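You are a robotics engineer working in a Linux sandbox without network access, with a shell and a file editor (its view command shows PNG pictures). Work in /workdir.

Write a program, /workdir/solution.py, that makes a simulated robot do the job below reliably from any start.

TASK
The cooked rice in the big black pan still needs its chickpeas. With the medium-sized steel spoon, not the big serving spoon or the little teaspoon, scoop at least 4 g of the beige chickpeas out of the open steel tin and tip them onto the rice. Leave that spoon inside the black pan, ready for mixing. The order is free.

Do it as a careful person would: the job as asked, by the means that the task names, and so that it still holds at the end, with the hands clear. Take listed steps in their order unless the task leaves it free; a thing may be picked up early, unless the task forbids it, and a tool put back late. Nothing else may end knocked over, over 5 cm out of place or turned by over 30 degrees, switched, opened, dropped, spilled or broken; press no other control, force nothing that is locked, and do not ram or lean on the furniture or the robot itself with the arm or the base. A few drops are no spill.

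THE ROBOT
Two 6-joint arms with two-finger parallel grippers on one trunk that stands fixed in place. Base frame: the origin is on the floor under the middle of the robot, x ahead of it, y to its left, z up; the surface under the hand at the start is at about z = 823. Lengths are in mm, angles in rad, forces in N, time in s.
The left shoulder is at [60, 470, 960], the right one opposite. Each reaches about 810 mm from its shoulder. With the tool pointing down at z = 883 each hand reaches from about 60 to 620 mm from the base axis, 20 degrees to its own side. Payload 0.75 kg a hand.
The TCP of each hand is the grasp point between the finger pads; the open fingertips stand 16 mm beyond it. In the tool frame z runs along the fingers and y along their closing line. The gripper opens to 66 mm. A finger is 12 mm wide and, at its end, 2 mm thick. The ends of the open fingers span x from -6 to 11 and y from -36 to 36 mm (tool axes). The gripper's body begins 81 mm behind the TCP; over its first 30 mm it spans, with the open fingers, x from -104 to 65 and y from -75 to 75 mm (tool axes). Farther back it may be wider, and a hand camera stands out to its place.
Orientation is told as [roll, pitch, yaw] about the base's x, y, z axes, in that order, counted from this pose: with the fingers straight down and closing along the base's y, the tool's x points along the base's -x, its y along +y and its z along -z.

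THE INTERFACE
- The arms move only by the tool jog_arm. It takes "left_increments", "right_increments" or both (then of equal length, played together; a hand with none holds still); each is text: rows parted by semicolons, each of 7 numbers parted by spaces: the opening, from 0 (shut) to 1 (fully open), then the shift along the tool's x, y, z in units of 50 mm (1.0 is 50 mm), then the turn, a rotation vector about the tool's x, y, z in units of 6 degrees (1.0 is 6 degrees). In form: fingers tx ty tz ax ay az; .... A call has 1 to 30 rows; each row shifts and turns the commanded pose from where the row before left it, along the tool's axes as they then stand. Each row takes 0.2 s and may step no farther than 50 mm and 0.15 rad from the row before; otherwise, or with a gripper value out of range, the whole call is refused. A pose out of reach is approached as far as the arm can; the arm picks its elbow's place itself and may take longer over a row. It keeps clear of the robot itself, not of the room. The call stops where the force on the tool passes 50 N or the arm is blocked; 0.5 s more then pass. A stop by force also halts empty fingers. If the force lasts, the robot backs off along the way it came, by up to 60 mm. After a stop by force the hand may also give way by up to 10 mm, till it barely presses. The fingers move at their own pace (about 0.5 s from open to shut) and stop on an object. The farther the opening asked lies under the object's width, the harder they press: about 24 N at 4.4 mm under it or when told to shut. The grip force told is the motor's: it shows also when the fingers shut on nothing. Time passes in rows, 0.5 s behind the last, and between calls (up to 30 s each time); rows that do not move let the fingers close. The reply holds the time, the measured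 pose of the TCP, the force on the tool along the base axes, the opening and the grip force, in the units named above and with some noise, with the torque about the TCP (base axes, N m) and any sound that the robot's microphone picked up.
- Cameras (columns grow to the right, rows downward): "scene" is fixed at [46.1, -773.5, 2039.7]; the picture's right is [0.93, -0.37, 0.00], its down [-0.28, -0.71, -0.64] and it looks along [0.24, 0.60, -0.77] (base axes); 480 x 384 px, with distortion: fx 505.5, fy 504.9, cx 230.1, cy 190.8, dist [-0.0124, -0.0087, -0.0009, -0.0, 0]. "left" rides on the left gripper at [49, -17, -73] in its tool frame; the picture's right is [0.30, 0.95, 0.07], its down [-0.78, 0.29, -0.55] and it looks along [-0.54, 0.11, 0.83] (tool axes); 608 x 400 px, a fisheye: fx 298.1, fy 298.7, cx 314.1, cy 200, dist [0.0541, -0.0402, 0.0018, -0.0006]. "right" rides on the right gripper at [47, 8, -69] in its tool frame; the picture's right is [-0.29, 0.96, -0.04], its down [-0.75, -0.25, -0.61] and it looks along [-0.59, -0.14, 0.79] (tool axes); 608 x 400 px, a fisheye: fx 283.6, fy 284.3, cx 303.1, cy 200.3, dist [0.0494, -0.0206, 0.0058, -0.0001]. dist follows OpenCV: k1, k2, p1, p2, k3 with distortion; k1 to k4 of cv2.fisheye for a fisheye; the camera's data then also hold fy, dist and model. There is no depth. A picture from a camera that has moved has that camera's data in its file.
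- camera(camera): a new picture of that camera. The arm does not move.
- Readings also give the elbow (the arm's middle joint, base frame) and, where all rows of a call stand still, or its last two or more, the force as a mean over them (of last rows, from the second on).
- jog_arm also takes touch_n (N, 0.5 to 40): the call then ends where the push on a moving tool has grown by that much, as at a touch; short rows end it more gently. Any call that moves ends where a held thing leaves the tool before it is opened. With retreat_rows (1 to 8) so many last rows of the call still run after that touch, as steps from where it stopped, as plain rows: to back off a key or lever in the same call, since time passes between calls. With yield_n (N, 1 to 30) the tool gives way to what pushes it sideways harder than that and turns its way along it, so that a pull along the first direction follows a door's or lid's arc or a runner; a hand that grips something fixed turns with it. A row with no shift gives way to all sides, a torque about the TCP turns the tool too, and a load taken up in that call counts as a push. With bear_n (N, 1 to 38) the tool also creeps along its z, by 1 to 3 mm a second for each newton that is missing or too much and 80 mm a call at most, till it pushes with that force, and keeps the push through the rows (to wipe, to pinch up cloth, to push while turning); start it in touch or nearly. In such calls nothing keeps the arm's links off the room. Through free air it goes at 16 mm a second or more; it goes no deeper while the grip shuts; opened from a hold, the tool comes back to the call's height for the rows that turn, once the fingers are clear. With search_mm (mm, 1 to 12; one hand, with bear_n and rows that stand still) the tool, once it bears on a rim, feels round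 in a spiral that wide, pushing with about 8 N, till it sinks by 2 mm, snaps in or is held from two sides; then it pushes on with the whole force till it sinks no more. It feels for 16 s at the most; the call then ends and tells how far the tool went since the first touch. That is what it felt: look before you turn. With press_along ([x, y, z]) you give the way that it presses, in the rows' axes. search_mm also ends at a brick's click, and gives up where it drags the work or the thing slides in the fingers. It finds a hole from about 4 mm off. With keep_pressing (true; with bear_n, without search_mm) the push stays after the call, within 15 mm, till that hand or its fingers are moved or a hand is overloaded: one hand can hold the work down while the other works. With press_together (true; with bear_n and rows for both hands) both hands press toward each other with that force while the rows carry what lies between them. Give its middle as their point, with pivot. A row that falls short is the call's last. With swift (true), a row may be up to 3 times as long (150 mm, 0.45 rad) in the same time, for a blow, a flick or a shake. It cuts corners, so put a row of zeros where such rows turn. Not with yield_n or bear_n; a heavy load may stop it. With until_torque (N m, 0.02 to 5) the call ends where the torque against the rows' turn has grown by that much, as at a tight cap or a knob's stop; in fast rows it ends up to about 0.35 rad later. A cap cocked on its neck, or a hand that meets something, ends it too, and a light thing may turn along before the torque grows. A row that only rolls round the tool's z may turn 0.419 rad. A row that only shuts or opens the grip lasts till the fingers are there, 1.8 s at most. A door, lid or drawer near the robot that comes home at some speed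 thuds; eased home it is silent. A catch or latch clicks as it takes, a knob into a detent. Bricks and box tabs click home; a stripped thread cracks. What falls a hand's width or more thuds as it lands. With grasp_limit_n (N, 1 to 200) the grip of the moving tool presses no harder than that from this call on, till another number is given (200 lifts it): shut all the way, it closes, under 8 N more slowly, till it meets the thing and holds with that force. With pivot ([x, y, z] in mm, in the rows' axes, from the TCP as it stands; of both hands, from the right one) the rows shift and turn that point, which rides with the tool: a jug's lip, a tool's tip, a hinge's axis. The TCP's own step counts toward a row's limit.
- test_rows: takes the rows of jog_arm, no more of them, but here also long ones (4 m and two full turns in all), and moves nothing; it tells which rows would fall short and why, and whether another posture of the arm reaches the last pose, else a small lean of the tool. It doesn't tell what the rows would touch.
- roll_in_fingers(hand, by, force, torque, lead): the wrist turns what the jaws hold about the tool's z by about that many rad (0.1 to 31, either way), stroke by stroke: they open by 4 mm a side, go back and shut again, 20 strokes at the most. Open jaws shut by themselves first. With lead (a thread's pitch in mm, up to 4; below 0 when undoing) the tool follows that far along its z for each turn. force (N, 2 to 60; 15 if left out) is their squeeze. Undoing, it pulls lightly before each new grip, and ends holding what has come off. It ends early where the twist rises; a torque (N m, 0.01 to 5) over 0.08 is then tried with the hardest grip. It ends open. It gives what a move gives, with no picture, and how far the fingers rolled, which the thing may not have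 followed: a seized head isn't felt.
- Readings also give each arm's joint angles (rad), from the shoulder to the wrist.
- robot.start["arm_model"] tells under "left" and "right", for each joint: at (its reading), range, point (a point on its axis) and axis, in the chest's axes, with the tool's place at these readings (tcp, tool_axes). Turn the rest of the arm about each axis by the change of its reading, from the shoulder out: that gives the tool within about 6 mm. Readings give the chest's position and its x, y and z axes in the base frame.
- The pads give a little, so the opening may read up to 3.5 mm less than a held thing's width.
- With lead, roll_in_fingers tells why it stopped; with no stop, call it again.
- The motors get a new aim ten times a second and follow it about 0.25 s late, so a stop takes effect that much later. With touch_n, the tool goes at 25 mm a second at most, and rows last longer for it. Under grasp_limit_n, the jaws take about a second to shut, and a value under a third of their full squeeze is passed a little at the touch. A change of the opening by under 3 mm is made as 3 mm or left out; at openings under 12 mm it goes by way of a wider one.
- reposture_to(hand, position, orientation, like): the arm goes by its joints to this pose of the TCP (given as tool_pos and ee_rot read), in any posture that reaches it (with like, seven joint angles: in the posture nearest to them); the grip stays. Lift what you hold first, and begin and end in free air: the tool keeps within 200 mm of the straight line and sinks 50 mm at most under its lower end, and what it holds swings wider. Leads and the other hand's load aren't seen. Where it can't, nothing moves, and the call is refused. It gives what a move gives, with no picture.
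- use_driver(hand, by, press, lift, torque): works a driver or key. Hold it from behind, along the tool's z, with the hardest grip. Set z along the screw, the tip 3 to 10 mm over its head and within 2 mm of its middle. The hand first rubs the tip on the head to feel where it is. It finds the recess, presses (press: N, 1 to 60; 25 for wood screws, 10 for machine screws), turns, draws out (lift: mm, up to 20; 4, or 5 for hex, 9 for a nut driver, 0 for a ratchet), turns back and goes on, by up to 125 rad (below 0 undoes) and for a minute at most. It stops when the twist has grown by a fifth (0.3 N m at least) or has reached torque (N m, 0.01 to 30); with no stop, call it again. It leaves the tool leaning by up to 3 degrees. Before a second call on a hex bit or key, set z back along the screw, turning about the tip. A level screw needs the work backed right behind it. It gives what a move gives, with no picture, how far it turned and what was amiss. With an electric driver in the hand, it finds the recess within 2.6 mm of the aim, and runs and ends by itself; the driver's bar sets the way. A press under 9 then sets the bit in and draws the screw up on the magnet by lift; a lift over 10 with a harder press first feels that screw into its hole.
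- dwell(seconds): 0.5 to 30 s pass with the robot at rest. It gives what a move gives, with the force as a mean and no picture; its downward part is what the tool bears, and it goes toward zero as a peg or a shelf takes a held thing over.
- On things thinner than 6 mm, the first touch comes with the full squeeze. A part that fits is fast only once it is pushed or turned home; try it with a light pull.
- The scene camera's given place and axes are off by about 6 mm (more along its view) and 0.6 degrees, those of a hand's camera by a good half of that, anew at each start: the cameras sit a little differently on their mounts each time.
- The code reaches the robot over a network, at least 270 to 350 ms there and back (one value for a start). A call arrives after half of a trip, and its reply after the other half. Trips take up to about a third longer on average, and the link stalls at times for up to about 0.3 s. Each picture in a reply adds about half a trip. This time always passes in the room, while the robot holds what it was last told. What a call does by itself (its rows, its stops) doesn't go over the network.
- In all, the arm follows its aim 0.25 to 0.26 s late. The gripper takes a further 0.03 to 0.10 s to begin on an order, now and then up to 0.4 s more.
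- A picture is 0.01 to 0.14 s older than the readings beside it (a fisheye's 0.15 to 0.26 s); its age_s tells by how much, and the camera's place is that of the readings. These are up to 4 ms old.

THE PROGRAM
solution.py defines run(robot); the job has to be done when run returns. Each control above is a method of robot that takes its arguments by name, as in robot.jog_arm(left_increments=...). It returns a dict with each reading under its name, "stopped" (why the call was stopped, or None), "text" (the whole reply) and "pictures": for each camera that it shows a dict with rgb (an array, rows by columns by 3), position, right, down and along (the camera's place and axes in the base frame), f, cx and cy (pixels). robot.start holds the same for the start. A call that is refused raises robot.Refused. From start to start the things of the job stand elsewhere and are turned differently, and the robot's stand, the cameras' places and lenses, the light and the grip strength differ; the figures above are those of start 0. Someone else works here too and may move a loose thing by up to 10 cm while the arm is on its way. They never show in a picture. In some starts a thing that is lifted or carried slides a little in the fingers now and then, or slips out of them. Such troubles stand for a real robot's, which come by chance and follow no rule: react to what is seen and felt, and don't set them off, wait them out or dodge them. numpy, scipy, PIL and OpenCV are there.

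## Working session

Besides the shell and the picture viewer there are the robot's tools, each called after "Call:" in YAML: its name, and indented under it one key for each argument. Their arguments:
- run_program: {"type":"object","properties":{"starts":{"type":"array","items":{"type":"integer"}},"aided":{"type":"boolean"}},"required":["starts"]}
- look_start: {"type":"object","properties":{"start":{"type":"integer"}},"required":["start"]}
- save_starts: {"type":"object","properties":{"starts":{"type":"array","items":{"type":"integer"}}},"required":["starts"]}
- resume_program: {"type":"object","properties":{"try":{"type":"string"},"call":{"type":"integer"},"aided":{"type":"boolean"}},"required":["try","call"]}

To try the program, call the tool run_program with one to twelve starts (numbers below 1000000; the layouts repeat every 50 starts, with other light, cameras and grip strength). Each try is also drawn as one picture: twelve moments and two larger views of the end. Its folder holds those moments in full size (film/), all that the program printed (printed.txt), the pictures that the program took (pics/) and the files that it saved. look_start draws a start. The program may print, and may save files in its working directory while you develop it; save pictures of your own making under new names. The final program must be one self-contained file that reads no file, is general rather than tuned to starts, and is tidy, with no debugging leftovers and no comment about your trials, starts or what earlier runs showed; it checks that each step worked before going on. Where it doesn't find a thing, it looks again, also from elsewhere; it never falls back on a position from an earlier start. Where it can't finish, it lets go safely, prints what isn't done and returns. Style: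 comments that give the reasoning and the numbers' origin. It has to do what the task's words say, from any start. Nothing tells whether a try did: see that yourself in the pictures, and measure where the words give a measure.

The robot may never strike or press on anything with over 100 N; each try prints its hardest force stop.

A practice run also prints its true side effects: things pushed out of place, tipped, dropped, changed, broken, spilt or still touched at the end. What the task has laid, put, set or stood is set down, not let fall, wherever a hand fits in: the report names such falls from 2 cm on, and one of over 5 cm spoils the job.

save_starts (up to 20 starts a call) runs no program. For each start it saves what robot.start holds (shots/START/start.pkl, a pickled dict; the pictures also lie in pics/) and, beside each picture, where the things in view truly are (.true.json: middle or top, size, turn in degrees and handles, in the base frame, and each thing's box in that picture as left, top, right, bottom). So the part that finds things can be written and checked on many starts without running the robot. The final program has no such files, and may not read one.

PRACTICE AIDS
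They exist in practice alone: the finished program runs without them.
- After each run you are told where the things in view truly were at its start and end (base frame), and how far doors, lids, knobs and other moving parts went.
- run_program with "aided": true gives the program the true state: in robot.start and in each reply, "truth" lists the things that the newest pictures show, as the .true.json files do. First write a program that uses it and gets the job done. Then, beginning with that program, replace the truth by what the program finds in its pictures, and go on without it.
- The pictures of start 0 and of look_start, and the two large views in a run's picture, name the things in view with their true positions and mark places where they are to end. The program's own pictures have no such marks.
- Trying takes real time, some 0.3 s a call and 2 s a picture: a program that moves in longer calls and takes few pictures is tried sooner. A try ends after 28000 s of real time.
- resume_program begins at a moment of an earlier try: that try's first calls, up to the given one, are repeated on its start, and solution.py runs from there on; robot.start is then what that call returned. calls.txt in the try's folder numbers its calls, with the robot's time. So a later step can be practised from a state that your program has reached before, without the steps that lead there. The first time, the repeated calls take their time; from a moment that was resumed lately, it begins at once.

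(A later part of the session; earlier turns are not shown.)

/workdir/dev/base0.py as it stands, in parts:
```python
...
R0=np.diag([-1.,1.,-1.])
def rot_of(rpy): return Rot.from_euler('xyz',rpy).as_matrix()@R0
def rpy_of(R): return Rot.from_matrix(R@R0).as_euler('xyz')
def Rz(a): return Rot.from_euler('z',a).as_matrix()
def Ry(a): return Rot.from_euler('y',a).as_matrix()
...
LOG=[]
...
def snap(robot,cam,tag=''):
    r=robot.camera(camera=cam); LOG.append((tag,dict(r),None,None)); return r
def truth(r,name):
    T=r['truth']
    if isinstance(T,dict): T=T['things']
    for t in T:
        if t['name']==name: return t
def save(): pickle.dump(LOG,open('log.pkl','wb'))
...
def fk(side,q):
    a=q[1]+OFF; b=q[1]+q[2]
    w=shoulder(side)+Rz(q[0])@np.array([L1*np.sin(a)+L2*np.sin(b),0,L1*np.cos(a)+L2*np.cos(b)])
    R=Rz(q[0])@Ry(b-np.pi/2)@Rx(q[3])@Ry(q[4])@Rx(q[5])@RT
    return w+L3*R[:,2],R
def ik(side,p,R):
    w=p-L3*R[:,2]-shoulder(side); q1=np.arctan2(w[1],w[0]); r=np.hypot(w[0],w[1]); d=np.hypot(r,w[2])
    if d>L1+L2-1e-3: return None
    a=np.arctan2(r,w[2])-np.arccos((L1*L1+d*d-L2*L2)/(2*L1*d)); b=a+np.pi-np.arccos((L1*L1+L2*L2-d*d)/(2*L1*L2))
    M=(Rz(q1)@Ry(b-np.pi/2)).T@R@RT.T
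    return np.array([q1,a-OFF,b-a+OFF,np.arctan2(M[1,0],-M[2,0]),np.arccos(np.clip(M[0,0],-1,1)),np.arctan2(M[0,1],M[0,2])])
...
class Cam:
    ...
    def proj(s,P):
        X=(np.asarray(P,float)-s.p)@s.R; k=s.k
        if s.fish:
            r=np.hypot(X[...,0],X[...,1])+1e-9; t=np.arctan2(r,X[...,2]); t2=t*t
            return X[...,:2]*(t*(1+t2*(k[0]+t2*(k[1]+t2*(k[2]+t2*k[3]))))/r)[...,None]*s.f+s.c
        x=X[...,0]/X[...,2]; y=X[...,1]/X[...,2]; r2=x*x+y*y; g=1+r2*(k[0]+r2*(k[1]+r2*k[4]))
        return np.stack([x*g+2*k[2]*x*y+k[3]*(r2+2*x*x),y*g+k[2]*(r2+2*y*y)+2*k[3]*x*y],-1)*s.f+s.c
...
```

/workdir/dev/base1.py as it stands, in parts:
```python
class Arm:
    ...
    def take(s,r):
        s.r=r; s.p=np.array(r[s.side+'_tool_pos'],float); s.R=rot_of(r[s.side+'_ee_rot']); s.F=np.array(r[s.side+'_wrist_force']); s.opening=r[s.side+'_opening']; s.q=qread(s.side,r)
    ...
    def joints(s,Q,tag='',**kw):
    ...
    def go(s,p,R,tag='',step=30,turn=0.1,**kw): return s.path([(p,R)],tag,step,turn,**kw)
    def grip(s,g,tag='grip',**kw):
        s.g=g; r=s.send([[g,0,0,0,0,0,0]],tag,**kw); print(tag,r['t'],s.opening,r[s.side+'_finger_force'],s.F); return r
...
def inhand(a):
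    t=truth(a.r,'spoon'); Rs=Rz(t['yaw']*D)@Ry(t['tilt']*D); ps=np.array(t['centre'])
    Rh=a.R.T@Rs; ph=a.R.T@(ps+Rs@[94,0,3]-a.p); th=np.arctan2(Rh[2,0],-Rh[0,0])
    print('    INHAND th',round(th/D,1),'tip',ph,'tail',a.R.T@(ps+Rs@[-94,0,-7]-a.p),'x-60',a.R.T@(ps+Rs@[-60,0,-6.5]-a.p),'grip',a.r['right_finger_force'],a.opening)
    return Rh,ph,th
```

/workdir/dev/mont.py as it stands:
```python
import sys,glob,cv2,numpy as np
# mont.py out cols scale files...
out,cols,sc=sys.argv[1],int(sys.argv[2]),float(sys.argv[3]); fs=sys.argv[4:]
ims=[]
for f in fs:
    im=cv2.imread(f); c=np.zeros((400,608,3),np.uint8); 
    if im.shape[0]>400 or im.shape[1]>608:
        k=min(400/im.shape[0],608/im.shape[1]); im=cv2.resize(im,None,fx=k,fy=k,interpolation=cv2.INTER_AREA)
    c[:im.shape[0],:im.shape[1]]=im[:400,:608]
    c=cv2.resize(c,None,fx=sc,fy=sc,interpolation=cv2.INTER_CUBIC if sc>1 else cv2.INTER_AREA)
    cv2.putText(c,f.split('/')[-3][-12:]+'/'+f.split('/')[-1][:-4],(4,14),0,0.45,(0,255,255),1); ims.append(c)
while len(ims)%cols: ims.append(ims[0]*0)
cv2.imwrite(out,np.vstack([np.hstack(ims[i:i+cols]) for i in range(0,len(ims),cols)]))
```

```bash
cd /workdir; d=$(ls -d runs/* | tail -1); head -12 $d/printed.txt; python3 dev/mont.py pics/a.png 4 0.75 $(ls $d/pics/*.png | tail -n 10)
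```

```text
left t 41.0 aim [ 270. -130. 1026.] err [-1.5  1.1  4.6] rerr [-0.43 -0.33 -0.08] qerr [ -2. -12.   8.   0.  -5.   2.] F [-0.5  2.3 -9.8] op 66.1
left t 44.3 aim [ 250.  150. 1076.] err [-1.7  2.9  3.4] rerr [-1.17 -0.22 -0.41] qerr [  5. -21.  17. -10. -13.  12.] F [  6.1 -12.7   5.6] op 66.1
lift t 46.4 aim [ 348.9 -290.9 1076. ] err [-1.5 -1.5 13.7] rerr [ 1.38 -1.39  0.24] qerr [  0. -30. -11.   1.   4.  -7.] F [ 2.   1.1 -9.4] op 11.5
    INHAND th 78.6 tip [-37.39   0.02 172.11] tail [  9.47   2.68 -10.22] x-60 [ 2.28  2.17 23.01] grip 25.2 11.5
over t 49.7 aim [ 370.08 -152.91 1107.09] err [ 1.22 -1.89  7.01] rerr [ 0.03 -0.76 -0.9 ] qerr [  2.  -5. -14. -15.  10.  17.] F [-12.  -12.6 -12.3] op 11.5
    INHAND th 85.2 tip [-15.56  -5.28 177.69] tail [10.1   0.95 -8.72] x-60 [ 6.76 -0.13 25.11] grip 26.5 11.5
over t 51.0 aim [ 392.51 -126.35 1105.51] err [0.19 0.45 3.69] rerr [ 0.35 -0.1  -0.17] qerr [ -2.   1. -14.   3.   8.   3.] F [-14.6 -13.7 -12.2] op 11.5
    INHAND th 85.5 tip [-14.87  -5.25 178.01] tail [ 9.75  1.29 -8.52] x-60 [ 6.6   0.14 25.31] grip 25.8 11.5
left t 53.3 aim [ 351.57   58.55 1047.55] err [-1.87  0.55  2.15] rerr [-0.93  0.47 -0.66] qerr [  5. -14.  16. -16. -10.  15.] F [-14.7  19.4 -12.4] op 66.1
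scoop (-3, 45, 72) t 58.7 aim [ 390.43 -128.51 1040.51] err [2.17 1.41 2.09] rerr [ 0.19 -0.1  -0.31] qerr [ -2.   8. -17.   0.   7.   5.] F [15.8 15.7  6.1] op 11.5
    TRUE  ([409.0, -109.0, 961.0], 46.0, 72, [869.0, 1054.0]) ([431.0, -86.0, 876.0], -176.0, 0)
    INHAND th 85.4 tip [-15.34  -4.73 178.43] tail [ 9.65  1.3  -8.07] x-60 [ 6.43  0.24 25.77] grip 25.5 11.5
```

View /workdir/pics/a.png

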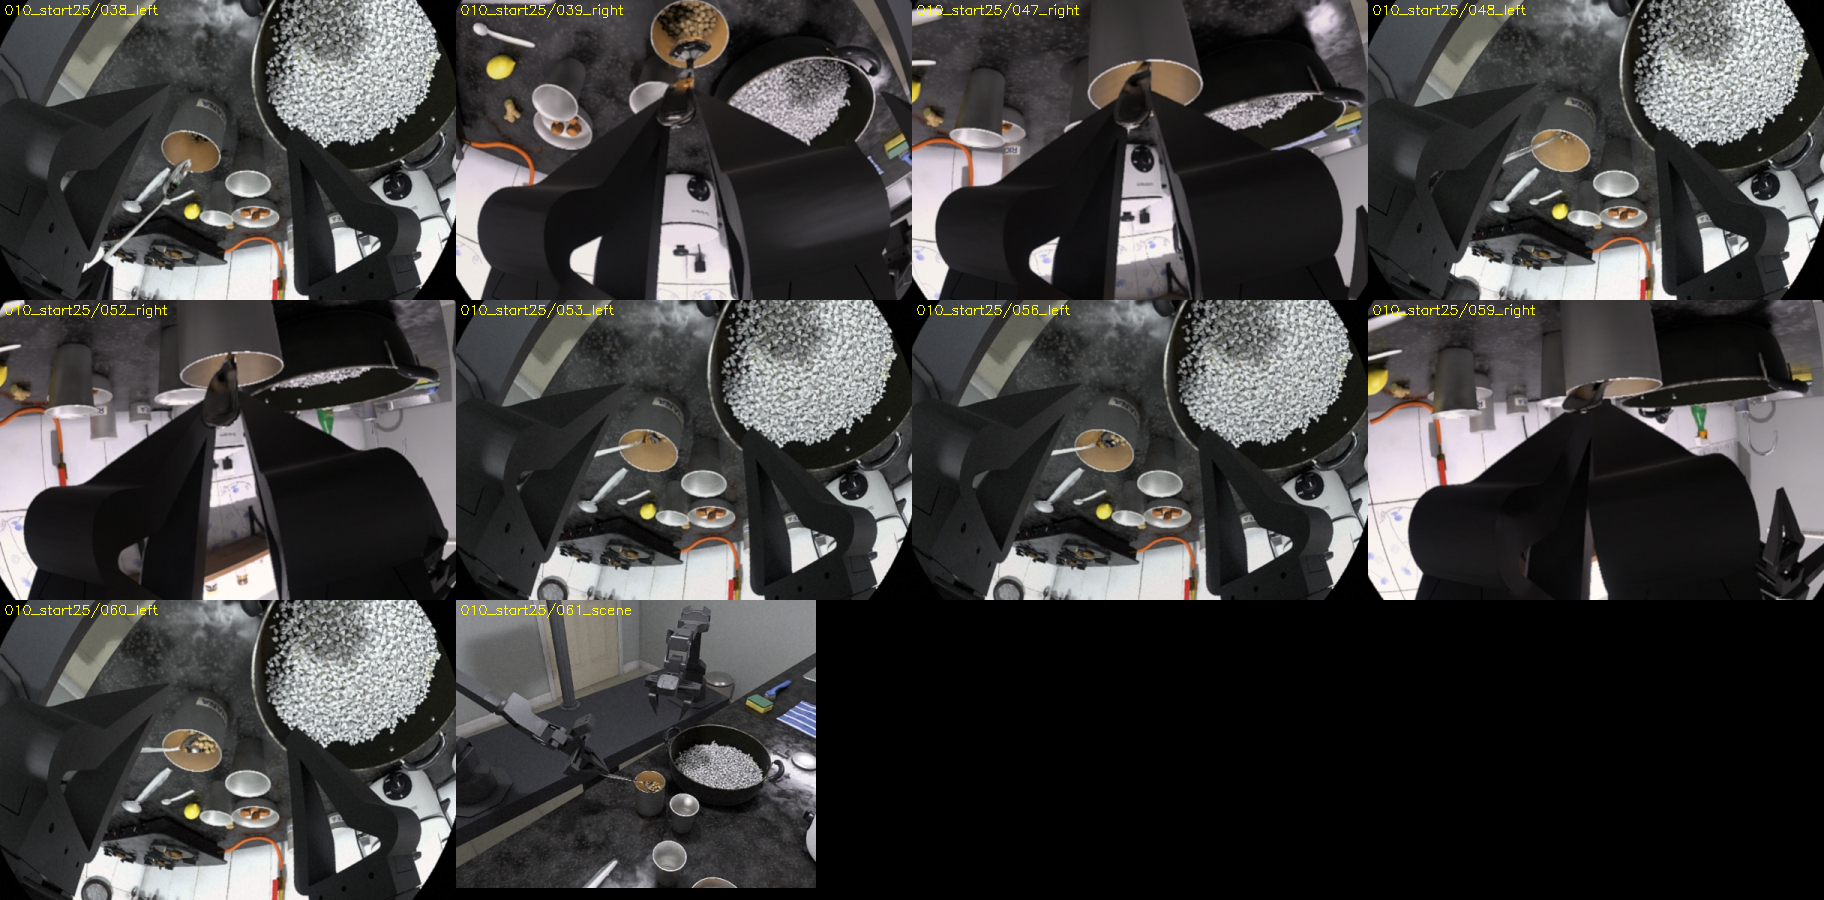

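```bash
cd /workdir; d=$(ls -d runs/* | tail -1); sed -n 13,25p $d/printed.txt; python3 -c "
import cv2,numpy as np
ims=[cv2.resize(cv2.imread('$d/pics/'+f)[140:260,190:330],None,fx=4,fy=4,interpolation=cv2.INTER_CUBIC) for f in ['053_left.png','056_left.png','060_left.png']]
cv2.imwrite('pics/a.png',np.hstack(ims))"
```

```text
scoop (0, 28, 70) t 60.9 aim [ 388.43 -130.58 1021.46] err [1.27 0.08 2.04] rerr [-0.32  0.09  0.25] qerr [ -1.   6. -17.  -1.  16.  -4.] F [14.3 14.1  5.3] op 11.5
    TRUE  ([407.0, -111.0, 943.0], 46.0, 70, [851.0, 1035.0]) ([431.0, -86.0, 876.0], -176.0, 0)
    INHAND th 84.9 tip [-15.82  -4.32 177.8 ] tail [10.8   1.77 -8.47] x-60 [ 7.29  0.72 25.33] grip 26.2 11.5
scoop (8, 16, 66) t 63.2 aim [ 385.97 -133.12 1004.75] err [ 0.53 -0.08  2.55] rerr [ 0.01 -0.16 -0.03] qerr [-1. -3. -5. -1.  6. -1.] F [12.6 13.9  3. ] op 11.5
    TRUE  ([408.0, -109.0, 929.0], 46.0, 66, [839.0, 1019.0]) ([431.0, -86.0, 876.0], -176.0, 0)
    INHAND th 85.3 tip [-15.31  -3.94 177.99] tail [ 9.97  1.93 -8.48] x-60 [ 6.71  0.91 25.35] grip 25.9 11.5
scoop (25, 15, 57) t 65.3 aim [ 380.72 -138.56  990.3 ] err [-0.92 -1.44  0.3 ] rerr [ 0.08 -0.09 -0.15] qerr [ 1. -5.  7. -3. -2.  3.] F [12.9 11.9  2.3] op 11.5
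    TRUE  ([409.0, -106.0, 918.0], 47.0, 57, [834.0, 1002.0]) ([431.0, -86.0, 876.0], -176.0, 0)
    INHAND th 85.3 tip [-15.7   -1.81 178.59] tail [ 9.63  2.16 -7.92] x-60 [ 6.35  1.46 25.92] grip 25.7 11.5
scoop (41, 19, 50) t 67.4 aim [ 379.7  -139.61  981.28] err [-0.9  -0.59  0.32] rerr [-0.07 -0.08  0.  ] qerr [ 2. -5.  3. -2.  1.  1.] F [11.2 12.   0. ] op 11.5
    TRUE  ([411.0, -100.0, 913.0], 47.0, 52, [833.0, 994.0]) ([432.0, -84.0, 876.0], -176.0, 0)
    INHAND th 87.2 tip [-10.13   0.6  179.44] tail [ 9.07  4.21 -7.81] x-60 [ 6.9   3.58 26.12] grip 26.3 11.5
scoop (43, 32, 45) t 70.5 aim [ 373.15 -146.4   983.72] err [ 0.75 -1.    1.08] rerr [ 0.19 -0.47 -0.35] qerr [  1.  -3.   5. -19.  -8.  20.] F [12.5 10.5  0.7] op 9.8
```

View /workdir/pics/a.png

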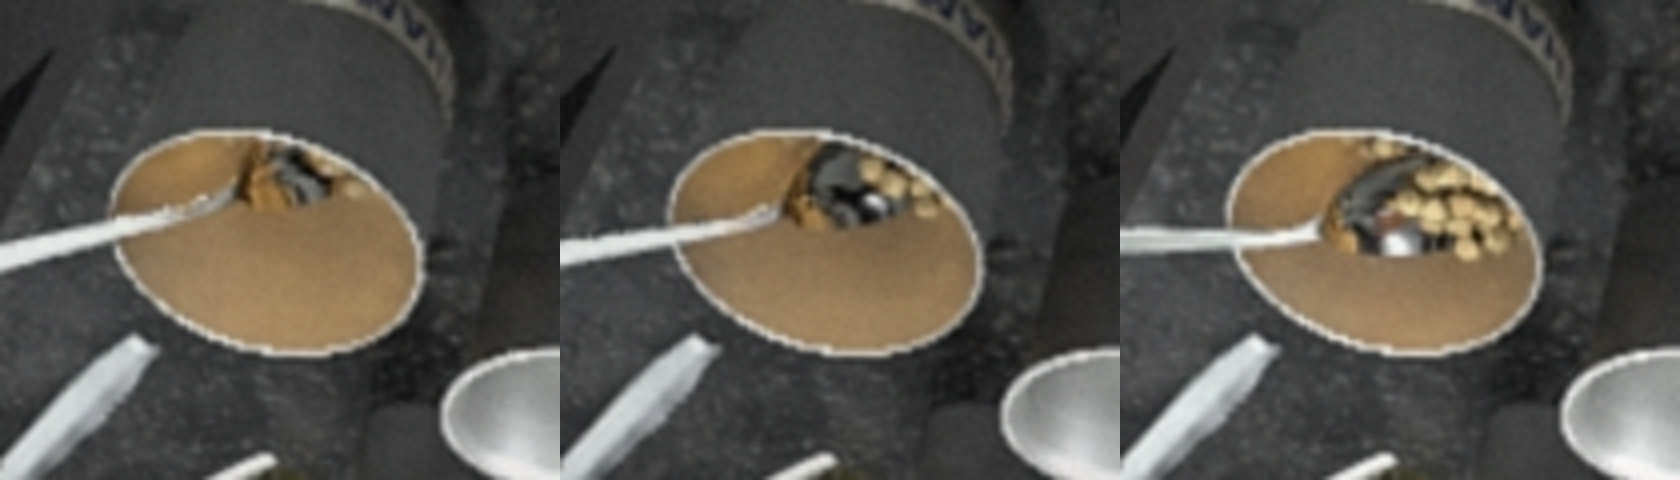

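```bash
cd /workdir; python3 - <<'E'
exec(open('/workdir/dev/base0.py').read())
import json
ims=[]
for i in range(40):
    s=pickle.load(open(f'shots/{i}/start.pkl','rb'))
    o=f'{i:2d}'
    for side in ['left','right']:
        c=Cam(s['pictures'][side]); R=rot_of(s[side+'_ee_rot']); p=np.array(s[side+'_tool_pos'])
        o+=f" | {np.round(R.T@(c.p-p))} {R.T@c.R[:,2]} tip {np.round(c.proj(p+R@[3,0,16]))} bowl {np.round(c.proj(p+R@[0,0,140]))}"
        T=json.load(open(f'shots/{i}/pics/000_{side}.true.json'))['things']
        im=c.rgb[...,::-1].copy(); a=np.linspace(0,2*np.pi,60)
        for t in T:
            if t['name'] in('chickpea tin','black cooking pan','steel tumbler'):
                r,h={'chickpea tin':(42,100),'black cooking pan':(156,95),'steel tumbler':(37,92)}[t['name']]
                P=np.stack([t['centre'][0]+r*np.cos(a),t['centre'][1]+r*np.sin(a),t['foot_top_z'][0]+h+0*a],-1)
                for u in c.proj(P): cv2.circle(im,(int(u[0]),int(u[1])),1,(0,255,0),-1)
            if t['name']=='spoon':
                e=np.array([np.cos(t['yaw']*D),np.sin(t['yaw']*D),0])
                for u in c.proj(np.array(t['centre'])+np.linspace(-94,94,12)[:,None]*e): cv2.circle(im,(int(u[0]),int(u[1])),1,(0,0,255),-1)
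        if side=='right' and i in (6,7,8,10,12,13,14,16,20): ims.append(im)
    if i<20: print(o)
cv2.imwrite('pics/a.png',np.vstack([np.hstack(ims[r*3:r*3+3]) for r in range(3)]))
E
```

```text
 0 | [ 49. -17. -73.] [-0.54  0.11  0.83] tip [338. 176.] bowl [337.  96.] | [ 47.   9. -69.] [-0.59 -0.14  0.79] tip [306. 151.] bowl [299.  77.]
 1 | [ 49. -17. -73.] [-0.51  0.17  0.84] tip [309. 177.] bowl [309. 100.] | [ 46.  10. -69.] [-0.63 -0.21  0.75] tip [318. 125.] bowl [319.  46.]
 2 | [ 56. -16. -74.] [-0.54  0.11  0.84] tip [321. 195.] bowl [326. 105.] | [ 45.  16. -70.] [-0.65 -0.12  0.75] tip [272. 138.] bowl [282.  62.]
 3 | [ 50. -19. -68.] [-0.64  0.11  0.76] tip [341. 141.] bowl [323.  51.] | [ 49.   9. -69.] [-0.55 -0.16  0.82] tip [311. 169.] bowl [298.  85.]
 4 | [ 48.  -7. -68.] [-0.51  0.12  0.85] tip [291. 182.] bowl [299. 106.] | [ 50.  11. -73.] [-0.64 -0.14  0.75] tip [287. 142.] bowl [292.  62.]
 5 | [ 55. -18. -70.] [-0.58  0.12  0.81] tip [325. 177.] bowl [318.  86.] | [ 47.  15. -72.] [-0.62 -0.09  0.78] tip [286. 154.] bowl [289.  73.]
 6 | [ 57. -11. -72.] [-0.61  0.17  0.77] tip [295. 164.] bowl [289.  69.] | [ 47.  18. -73.] [-0.58 -0.21  0.79] tip [289. 149.] bowl [298.  68.]
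 7 | [ 50. -14. -72.] [-0.62  0.22  0.75] tip [296. 133.] bowl [287.  48.] | [ 52.  12. -70.] [-0.61 -0.16  0.78] tip [318. 153.] bowl [321.  71.]
 8 | [ 52.  -8. -68.] [-0.63  0.12  0.76] tip [297. 145.] bowl [310.  58.] | [ 50.  14. -72.] [-0.56 -0.2   0.8 ] tip [316. 175.] bowl [326.  95.]
 9 | [ 50. -15. -71.] [-0.6   0.17  0.78] tip [311. 156.] bowl [308.  79.] | [ 52.   9. -70.] [-0.65 -0.12  0.75] tip [305. 154.] bowl [293.  67.]
10 | [ 49. -11. -74.] [-0.61  0.11  0.78] tip [304. 151.] bowl [301.  72.] | [ 55.  12. -70.] [-0.62 -0.09  0.78] tip [288. 168.] bowl [292.  83.]
11 | [ 47. -17. -70.] [-0.56  0.18  0.81] tip [304. 166.] bowl [300.  83.] | [ 58.  14. -74.] [-0.52 -0.12  0.85] tip [307. 198.] bowl [314. 109.]
12 | [ 51. -14. -73.] [-0.53  0.17  0.83] tip [291. 170.] bowl [290.  93.] | [ 48.  11. -68.] [-0.52 -0.14  0.84] tip [305. 187.] bowl [309. 104.]
13 | [ 48. -17. -70.] [-0.54  0.12  0.83] tip [328. 168.] bowl [322.  80.] | [ 50.  11. -74.] [-0.53 -0.19  0.83] tip [305. 172.] bowl [301.  95.]
14 | [ 53. -14. -71.] [-0.52  0.17  0.84] tip [299. 179.] bowl [297.  91.] | [ 52.  14. -72.] [-0.63 -0.2   0.75] tip [325. 137.] bowl [330.  47.]
15 | [ 55. -15. -69.] [-0.54  0.16  0.83] tip [300. 188.] bowl [290.  94.] | [ 51.  19. -72.] [-0.55 -0.13  0.83] tip [263. 184.] bowl [283.  97.]
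16 | [ 50.  -9. -73.] [-0.5   0.16  0.85] tip [285. 177.] bowl [287.  94.] | [ 55.  10. -74.] [-0.6  -0.12  0.79] tip [300. 157.] bowl [293.  71.]
17 | [ 52. -13. -69.] [-0.62  0.16  0.77] tip [287. 166.] bowl [287.  81.] | [ 54.  11. -74.] [-0.54 -0.14  0.83] tip [307. 178.] bowl [301.  94.]
18 | [ 51. -14. -67.] [-0.59  0.1   0.8 ] tip [331. 166.] bowl [335.  73.] | [ 49.  12. -69.] [-0.58 -0.16  0.8 ] tip [290. 168.] bowl [290.  84.]
19 | [ 54. -13. -69.] [-0.61  0.15  0.78] tip [318. 167.] bowl [315.  78.] | [ 53.  17. -69.] [-0.55 -0.2   0.81] tip [315. 184.] bowl [318.  95.]
```

View /workdir/pics/a.png

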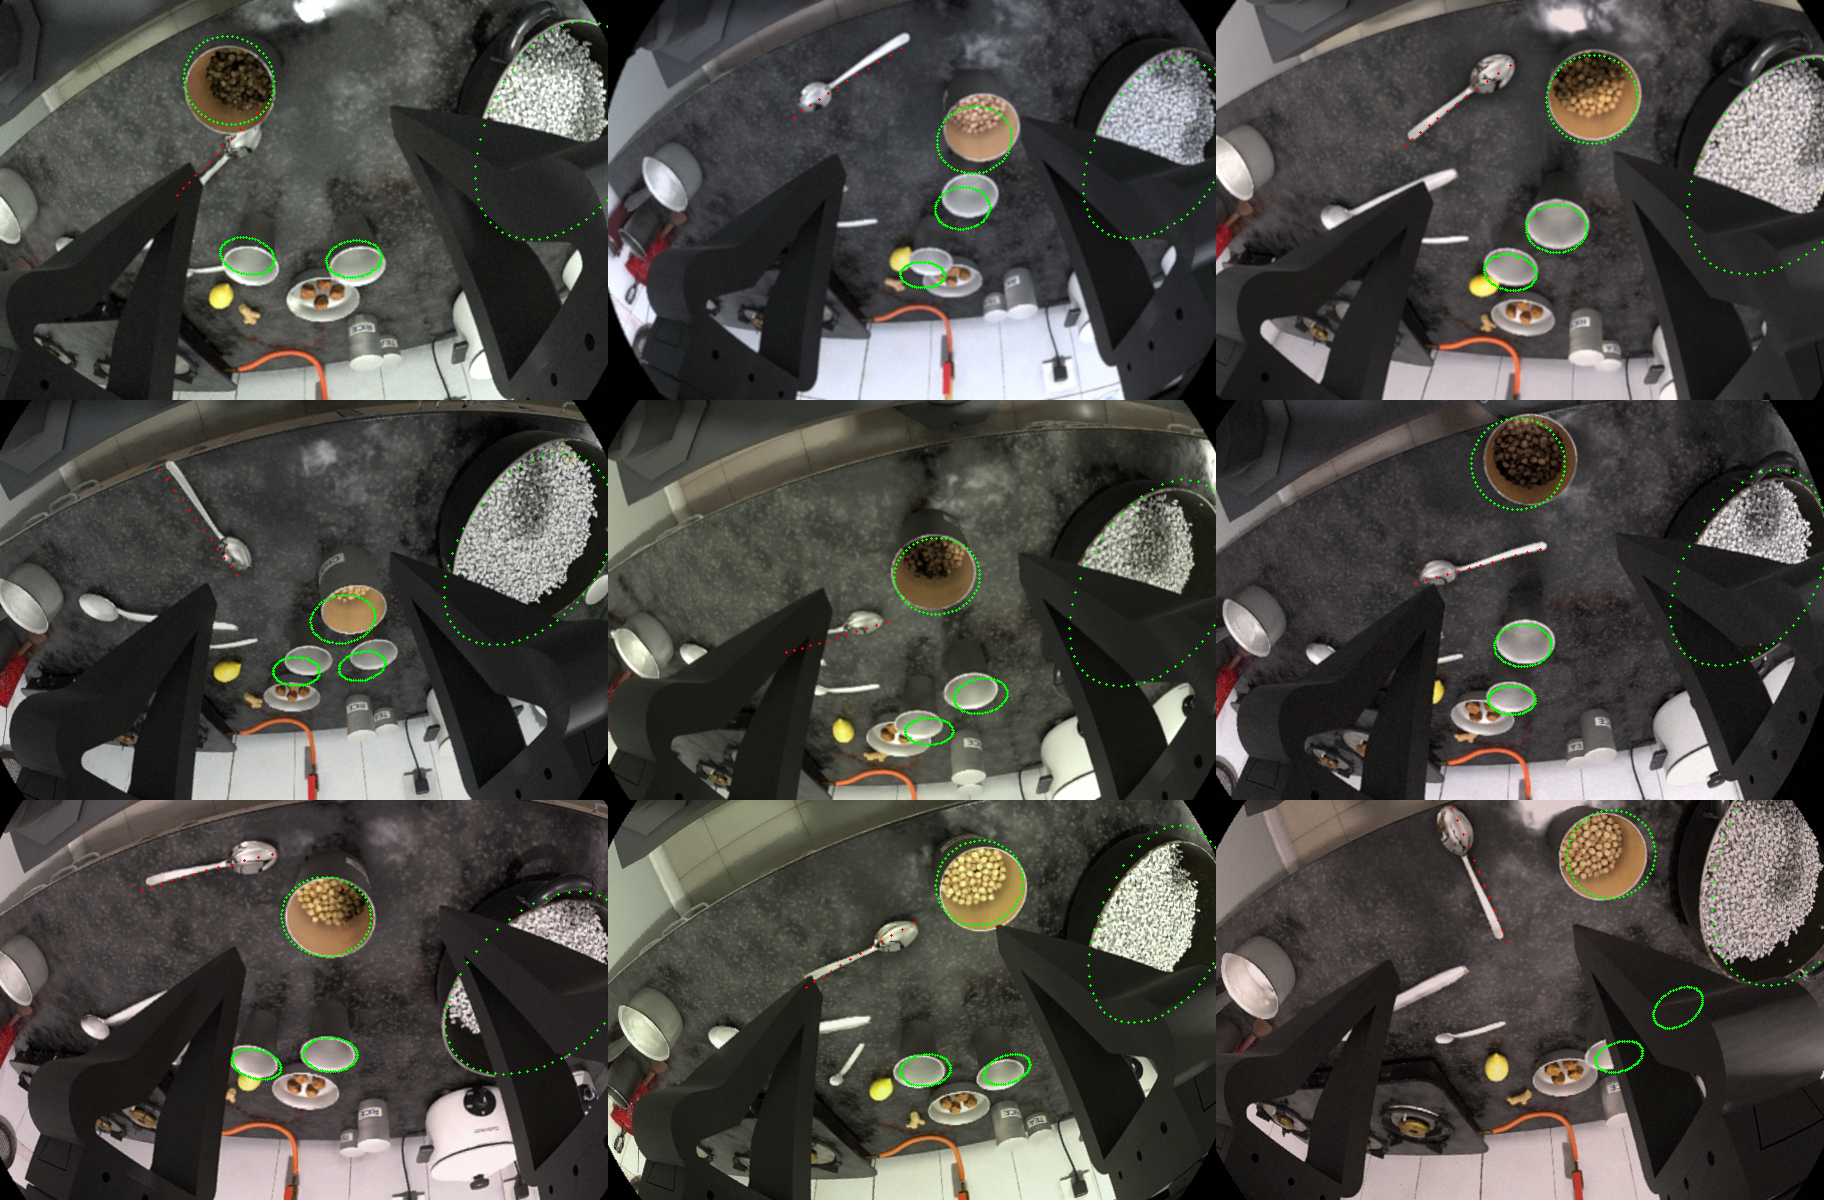

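```bash
cd /workdir; cat >> dev/base0.py <<'E'
ik0=ik
def wrap(a): return (a+np.pi)%(2*np.pi)-np.pi
def frame(z,y):
    z=np.array(z,float); y=np.array(y,float); return np.array([np.cross(y,z),y,z]).T
E
python3 - <<'E'
exec(open('/workdir/dev/base0.py').read())
M=np.array([400,-120,1100.])
for gam in [35,55]:
    g=gam*D; xs=np.array([np.cos(g),0,-np.sin(g)]); zs=np.array([0,-1.,0]); ys=np.cross(zs,xs)
    for sg in (1,-1):
        R=frame(-zs,sg*ys); print(gam,'R H1 bowl at tool x',R[:,0]@xs,ik('right',M+37*xs,R)/D)
        R=frame(zs,sg*ys); print(gam,'L H1 bowl at tool x',R[:,0]@xs,ik('left',M,R)/D)
        R=frame(xs,sg*ys); print(gam,'R edge',sg,ik('right',M-50*xs,R)/D)
    R=frame(xs,-zs); print('R faces',ik('right',M-50*xs,R)/D)
    qa=ik('right',M+37*xs+80*zs,frame(-zs,ys)); qb=ik('right',M-120*xs,R)
    for t in np.linspace(0,1,6): print('   ',fk('right',qa+(qb-qa)*t)[0]-M)
# scoop feasibility
for tin in [(290,-129),(262,-85),(450,-270),(506,-10),(348,62),(533,-83),(431,-86)]:
  azr=np.arctan2(tin[1]+470,tin[0]-60)
  for dl in [-20,-30,-40]:
    az=azr+dl*D; o=f'{tin} {dl} '
    for u,h,al in [(0,110,55),(-3,45,68),(8,16,66),(43,50,36),(38,110,-8)]:
        Rs=Rz(az)@Ry(al*D); R=frame(Rs[:,0],-Rs[:,2]); p=np.array([*tin,820+h])+u*Rz(az)[:,0]-Rs@[168,0,10]
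        q=ik('right',p,R); o+=' | '+('None' if q is None else str(np.round(q/D).astype(int).tolist()))
    print(o)
E
```

```text
35 R H1 bowl at tool x -0.9999999999999999 [ 22.08  16.28 104.28 101.65  71.12   2.49]
35 L H1 bowl at tool x 0.9999999999999999 [ -48.93   36.17   66.75 -104.39   42.71  164.25]
35 R edge 1 [ 68.85   3.08  89.44 -53.76  71.32 169.61]
35 R H1 bowl at tool x 0.9999999999999999 [  22.08   16.28  104.28  101.65   71.12 -177.51]
35 L H1 bowl at tool x -0.9999999999999999 [ -48.93   36.17   66.75 -104.39   42.71  -15.75]
35 R edge -1 [ 68.85   3.08  89.44 -53.76  71.32 -10.39]
R faces [ 68.85   3.08  89.44 -53.76  71.32  79.61]
    [ 30.31 -80.   -21.22]
    [-69.84 -31.89 -68.12]
    [-121.47  -36.69 -102.87]
    [-119.68  -47.33  -98.58]
    [-97.34 -33.63 -40.27]
    [-98.3   -0.    68.83]
55 R H1 bowl at tool x -1.0 [ 22.58  15.84 107.01 102.71  71.18  20.04]
55 L H1 bowl at tool x 1.0 [ -48.93   36.17   66.75 -104.39   42.71  144.25]
55 R edge 1 [ 60.66   9.29  69.54 -30.23  83.28 149.45]
55 R H1 bowl at tool x 1.0 [  22.58   15.84  107.01  102.71   71.18 -159.96]
55 L H1 bowl at tool x -1.0 [ -48.93   36.17   66.75 -104.39   42.71  -35.75]
55 R edge -1 [ 60.66   9.29  69.54 -30.23  83.28 -30.55]
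R faces [ 60.66   9.29  69.54 -30.23  83.28  59.45]
    [ 21.22 -80.   -30.31]
    [-50.77 -31.06 -45.28]
    [-88.75 -18.7  -58.32]
    [-89.5  -16.07 -45.77]
    [-73.8   -8.06   6.91]
    [-68.83  -0.    98.3 ]
(290, -129) -20  | [76, -26, 122, -26, 59, -42] | [67, -15, 117, -13, 59, -54] | [67, -13, 122, -16, 51, -52] | [84, -20, 148, -78, 38, 18] | [102, 38, 157, -111, 104, 104]
(290, -129) -30  | [82, -21, 118, -32, 66, -25] | [71, -12, 114, -17, 63, -39] | [71, -10, 119, -20, 55, -36] | [91, -13, 141, -72, 51, 24] | [107, 36, 147, -98, 98, 93]
(290, -129) -40  | [86, -14, 112, -34, 72, -12] | [74, -8, 110, -20, 67, -26] | [74, -6, 115, -23, 60, -22] | [94, -5, 133, -66, 60, 28] | [108, 36, 136, -89, 98, 82]
(262, -85) -20  | [80, -22, 119, -25, 57, -43] | [72, -10, 113, -13, 59, -55] | [72, -9, 118, -15, 51, -53] | [87, -16, 144, -80, 36, 18] | [103, 37, 154, -118, 103, 100]
(262, -85) -30  | [86, -17, 114, -31, 64, -27] | [76, -7, 109, -17, 63, -40] | [76, -6, 114, -20, 55, -37] | [94, -9, 138, -73, 48, 23] | [109, 36, 144, -103, 98, 90]
(262, -85) -40  | [90, -10, 108, -34, 71, -14] | [79, -4, 105, -20, 67, -27] | [79, -2, 110, -23, 60, -24] | [98, -2, 129, -66, 59, 26] | [111, 37, 133, -93, 98, 80]
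(450, -270) -20  | [45, -21, 118, -25, 57, -43] | [37, -10, 112, -13, 59, -56] | [37, -8, 117, -15, 51, -53] | [52, -15, 144, -80, 35, 18] | [67, 37, 154, -118, 103, 99]
(450, -270) -30  | [51, -16, 114, -31, 64, -27] | [41, -7, 109, -17, 63, -41] | [41, -5, 114, -20, 55, -37] | [59, -8, 137, -73, 48, 23] | [73, 36, 144, -104, 98, 90]
(450, -270) -40  | [55, -10, 108, -34, 71, -14] | [44, -3, 105, -20, 67, -27] | [44, -1, 110, -23, 60, -24] | [62, -1, 129, -67, 58, 26] | [75, 37, 133, -94, 97, 80]
(506, -10) -20  | [56, 16, 75, -19, 59, -55] | [52, 30, 57, -10, 73, -63] | [52, 30, 64, -11, 65, -61] | [59, 17, 103, -69, 28, -3] | [64, 41, 117, -142, 81, 76]
(506, -10) -30  | [60, 21, 67, -26, 67, -41] | [54, 34, 51, -14, 78, -51] | [54, 34, 58, -16, 70, -49] | [63, 22, 95, -65, 41, 1] | [70, 44, 107, -126, 81, 67]
(506, -10) -40  | [62, 28, 56, -29, 77, -31] | [56, 40, 40, -17, 86, -40] | [56, 39, 49, -19, 77, -38] | [67, 29, 84, -61, 54, 4] | [74, 49, 94, -113, 84, 56]
(348, 62) -20  | [72, 9, 85, -20, 57, -53] | [68, 22, 71, -10, 68, -61] | [68, 22, 76, -12, 60, -60] | [75, 12, 111, -74, 28, 4] | [82, 39, 125, -140, 85, 79]
(348, 62) -30  | [76, 14, 78, -27, 64, -38] | [71, 25, 66, -14, 72, -49] | [71, 25, 72, -16, 65, -46] | [81, 17, 104, -69, 41, 7] | [88, 42, 115, -124, 85, 71]
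(348, 62) -40  | [79, 20, 69, -31, 73, -28] | [73, 30, 58, -17, 78, -37] | [73, 30, 65, -20, 71, -35] | [84, 23, 94, -64, 53, 9] | [92, 46, 103, -111, 87, 61]
(533, -83) -20  | [50, 10, 83, -20, 57, -53] | [46, 23, 69, -10, 68, -62] | [46, 24, 74, -12, 61, -60] | [53, 13, 110, -73, 28, 3] | [59, 39, 123, -140, 85, 79]
(533, -83) -30  | [54, 15, 77, -27, 64, -39] | [48, 26, 64, -14, 73, -49] | [48, 27, 70, -16, 65, -47] | [58, 18, 102, -68, 41, 6] | [66, 42, 114, -124, 84, 70]
(533, -83) -40  | [57, 21, 67, -30, 73, -28] | [50, 31, 56, -17, 79, -38] | [50, 31, 63, -19, 72, -35] | [61, 24, 92, -63, 53, 8] | [69, 47, 101, -111, 86, 60]
(431, -86) -20  | [59, -4, 101, -22, 54, -49] | [53, 8, 91, -11, 62, -59] | [53, 9, 96, -13, 54, -57] | [63, 1, 126, -81, 30, 13] | [72, 36, 138, -135, 94, 86]
(431, -86) -30  | [64, 1, 96, -29, 62, -33] | [57, 11, 87, -15, 66, -45] | [57, 12, 92, -18, 58, -42] | [69, 6, 120, -73, 42, 16] | [79, 38, 129, -118, 92, 78]
(431, -86) -40  | [67, 7, 88, -32, 70, -22] | [59, 14, 82, -18, 71, -33] | [59, 15, 87, -21, 64, -30] | [73, 12, 111, -67, 54, 17] | [82, 41, 117, -106, 92, 69]
```

```bash
cd /workdir; cat >> dev/base1.py <<'E'
def extra(r): return [l for l in r['text'].split('\n') if not l.startswith(('left_','right_','chest','t:')) and 'allow' not in l]
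def swing(a,p,R,tag='swing',via=()):
    qs=[a.q]+[ik(a.side,*v) for v in via]+[ik(a.side,np.array(p,float),R)]; Q=[]
    for qa,qb in zip(qs,qs[1:]):
        P=[fk(a.side,qa+(qb-qa)*t) for t in np.linspace(0,1,11)]
        n=int(10*max(max(np.linalg.norm(u[0]-v[0])/35,Rot.from_matrix(u[1].T@v[1]).magnitude()/0.12) for u,v in zip(P,P[1:])))+2
        Q+=[qa+(qb-qa)*t for t in np.arange(1,n+1)/n]
    return a.joints(Q,tag)
def repost(a,p,R,tag='repost'):
    q=ik(a.side,np.array(p,float),R); ql=q*np.array([-1,1,1,-1,1,-1]) if a.side=='left' else q
    q0=a.q
    r=a.robot.reposture_to(hand=a.side,position=[float(v) for v in p],orientation=[float(v) for v in rpy_of(R)],like=[float(v) for v in np.insert(ql,2,0)])
    a.take(r); a.cp=np.array(p,float); a.cR=R; a.dir[:]=0; LOG.append((tag,dict(r),a.cp.copy(),a.cR.copy()))
    print(tag,r['t'],'err',a.p-p,'qerr',np.round((a.q-q)*1000),'dir',np.sign(q-q0),extra(r)); return r
def rel(a,tag):
    t=truth(a.r,'spoon')
    if t: 
        Rs=Rz(t['yaw']*D); h=np.array(t['handles'][0]); c=np.array(t['centre'])
        print('    REL',tag,a.side,'centre',a.R.T@(c-a.p),'handle',a.R.T@(h-a.p),t['yaw'],t['tilt'],'op',a.opening,a.r[a.side+'_finger_force'])
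def snap2(robot,tag=''):
    snap(robot,'left',tag); return snap(robot,'right',tag)
E
cat > dev/e5.py <<'E'
def run(robot):
  try: run1(robot)
  finally: save()
def run1(robot):
    a=Arm(robot,'right'); b=Arm(robot,'left')
    LOG.append(('start',dict(robot.start),None,None))
    tip=np.array([2.5,0,16.])
    # survey views for offline work
    for p,az,le in [((300,-330,1080),20,-15),((380,-200,1060),60,-5),((260,-120,1060),-10,5)]:
        swing(a,p,Rz(az*D)@Ry(-le*D)@R0); snap(robot,'right','survey')
    a.g=0.45
    for h in [130,50,22]:
        sp=truth(a.r,'spoon'); tin=truth(a.r,'chickpea tin'); z0=tin['foot_top_z'][0]; yaw=sp['yaw']*D
        ex=np.array([np.cos(yaw),np.sin(yaw),0]); g=np.array(sp['centre'])+10*ex; g[2]=z0
        R=Rz(yaw)@R0; sg=1
        if abs(ik('right',g,R)[5])>2.3: R=Rz(yaw+np.pi)@R0; sg=-1
        if h>100: swing(a,g-R@tip+[0,0,h],R,'pre')
        else: a.go(g-R@tip+[0,0,h],R,'pre')
        snap(robot,'right','pre')
    a.go(g-R@tip+[0,0,-15],R,'touch',step=3,touch_n=8); print('touch z',(a.p+a.R@tip)[2]-z0); rel(a,'touch')
    a.grip(0); rel(a,'grip'); snap(robot,'right','held')
    a.go(a.p+[0,0,140],R,'lift'); rel(a,'lift')
    M=np.array([400,-120,1100.]); g=55*D; xs=np.array([np.cos(g),0,-np.sin(g)]); zs=np.array([0,-1.,0]); ys=np.cross(zs,xs)
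    Ra=frame(-zs,sg*ys); Rb=frame(zs,-ys); X=np.array([2.5,0,0])
    repost(a,a.p+[0,0,100],R)
    swing(a,M+35*xs+8*zs-Ra@X,Ra); rel(a,'h1')
    swing(b,M-90*zs-Rb@X,Rb); snap2(robot,'h1far')
    b.go(M+8*ys-Rb@X,Rb,'in',step=15); rel(b,'in'); snap2(robot,'h1in'); snap(robot,'scene')
    b.grip(0,grasp_limit_n=2); rel(b,'probe'); print(extra(b.r)); a.take(b.r); rel(a,'probe')
    off=(b.opening-10)/2; print('OFF',off); snap2(robot,'probe')
    b.grip(0.7)
    b.go(b.p-off*ys,Rb,'centre'); rel(b,'centred')
    b.grip(0,grasp_limit_n=200); rel(b,'both'); a.take(b.r); rel(a,'both')
    a.grip(0.7); b.take(a.r); rel(b,'alone')
    a.go(a.p+80*zs,Ra,'back'); snap2(robot,'alone')
    M=b.p+b.R@X
    Re=frame(xs,-ys); Rf=frame(xs,-zs); E=M-52*xs-6*zs
    swing(a,E-90*xs-Re@X,Re); snap2(robot,'h2far')
    a.go(E+8*ys-Re@X,Re,'in',step=15); rel(a,'in'); snap2(robot,'h2in')
    a.grip(0,grasp_limit_n=2); rel(a,'probe'); off=(a.opening-12)/2; print('OFF',off)
    a.grip(0.7)
    a.go(a.p+a.R@X-off*ys-Rf@X,Rf,'roll'); rel(a,'rolled'); snap2(robot,'h2f')
    a.grip(0,grasp_limit_n=200); rel(a,'both')
    b.grip(0.7); a.take(b.r); rel(a,'alone')
    b.go(b.p-100*zs,Rb,'back'); snap2(robot,'done'); snap(robot,'scene')
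    for az,al in [(20,60),(20,10)]:
        Rs=Rz(az*D)@Ry(al*D); swing(a,[330,-160,1120],frame(Rs[:,0],-Rs[:,2])); inhand(a); snap(robot,'right','inhand')
E
cat dev/base0.py dev/base1.py dev/e5.py > solution.py
```

```text
(no output)
```

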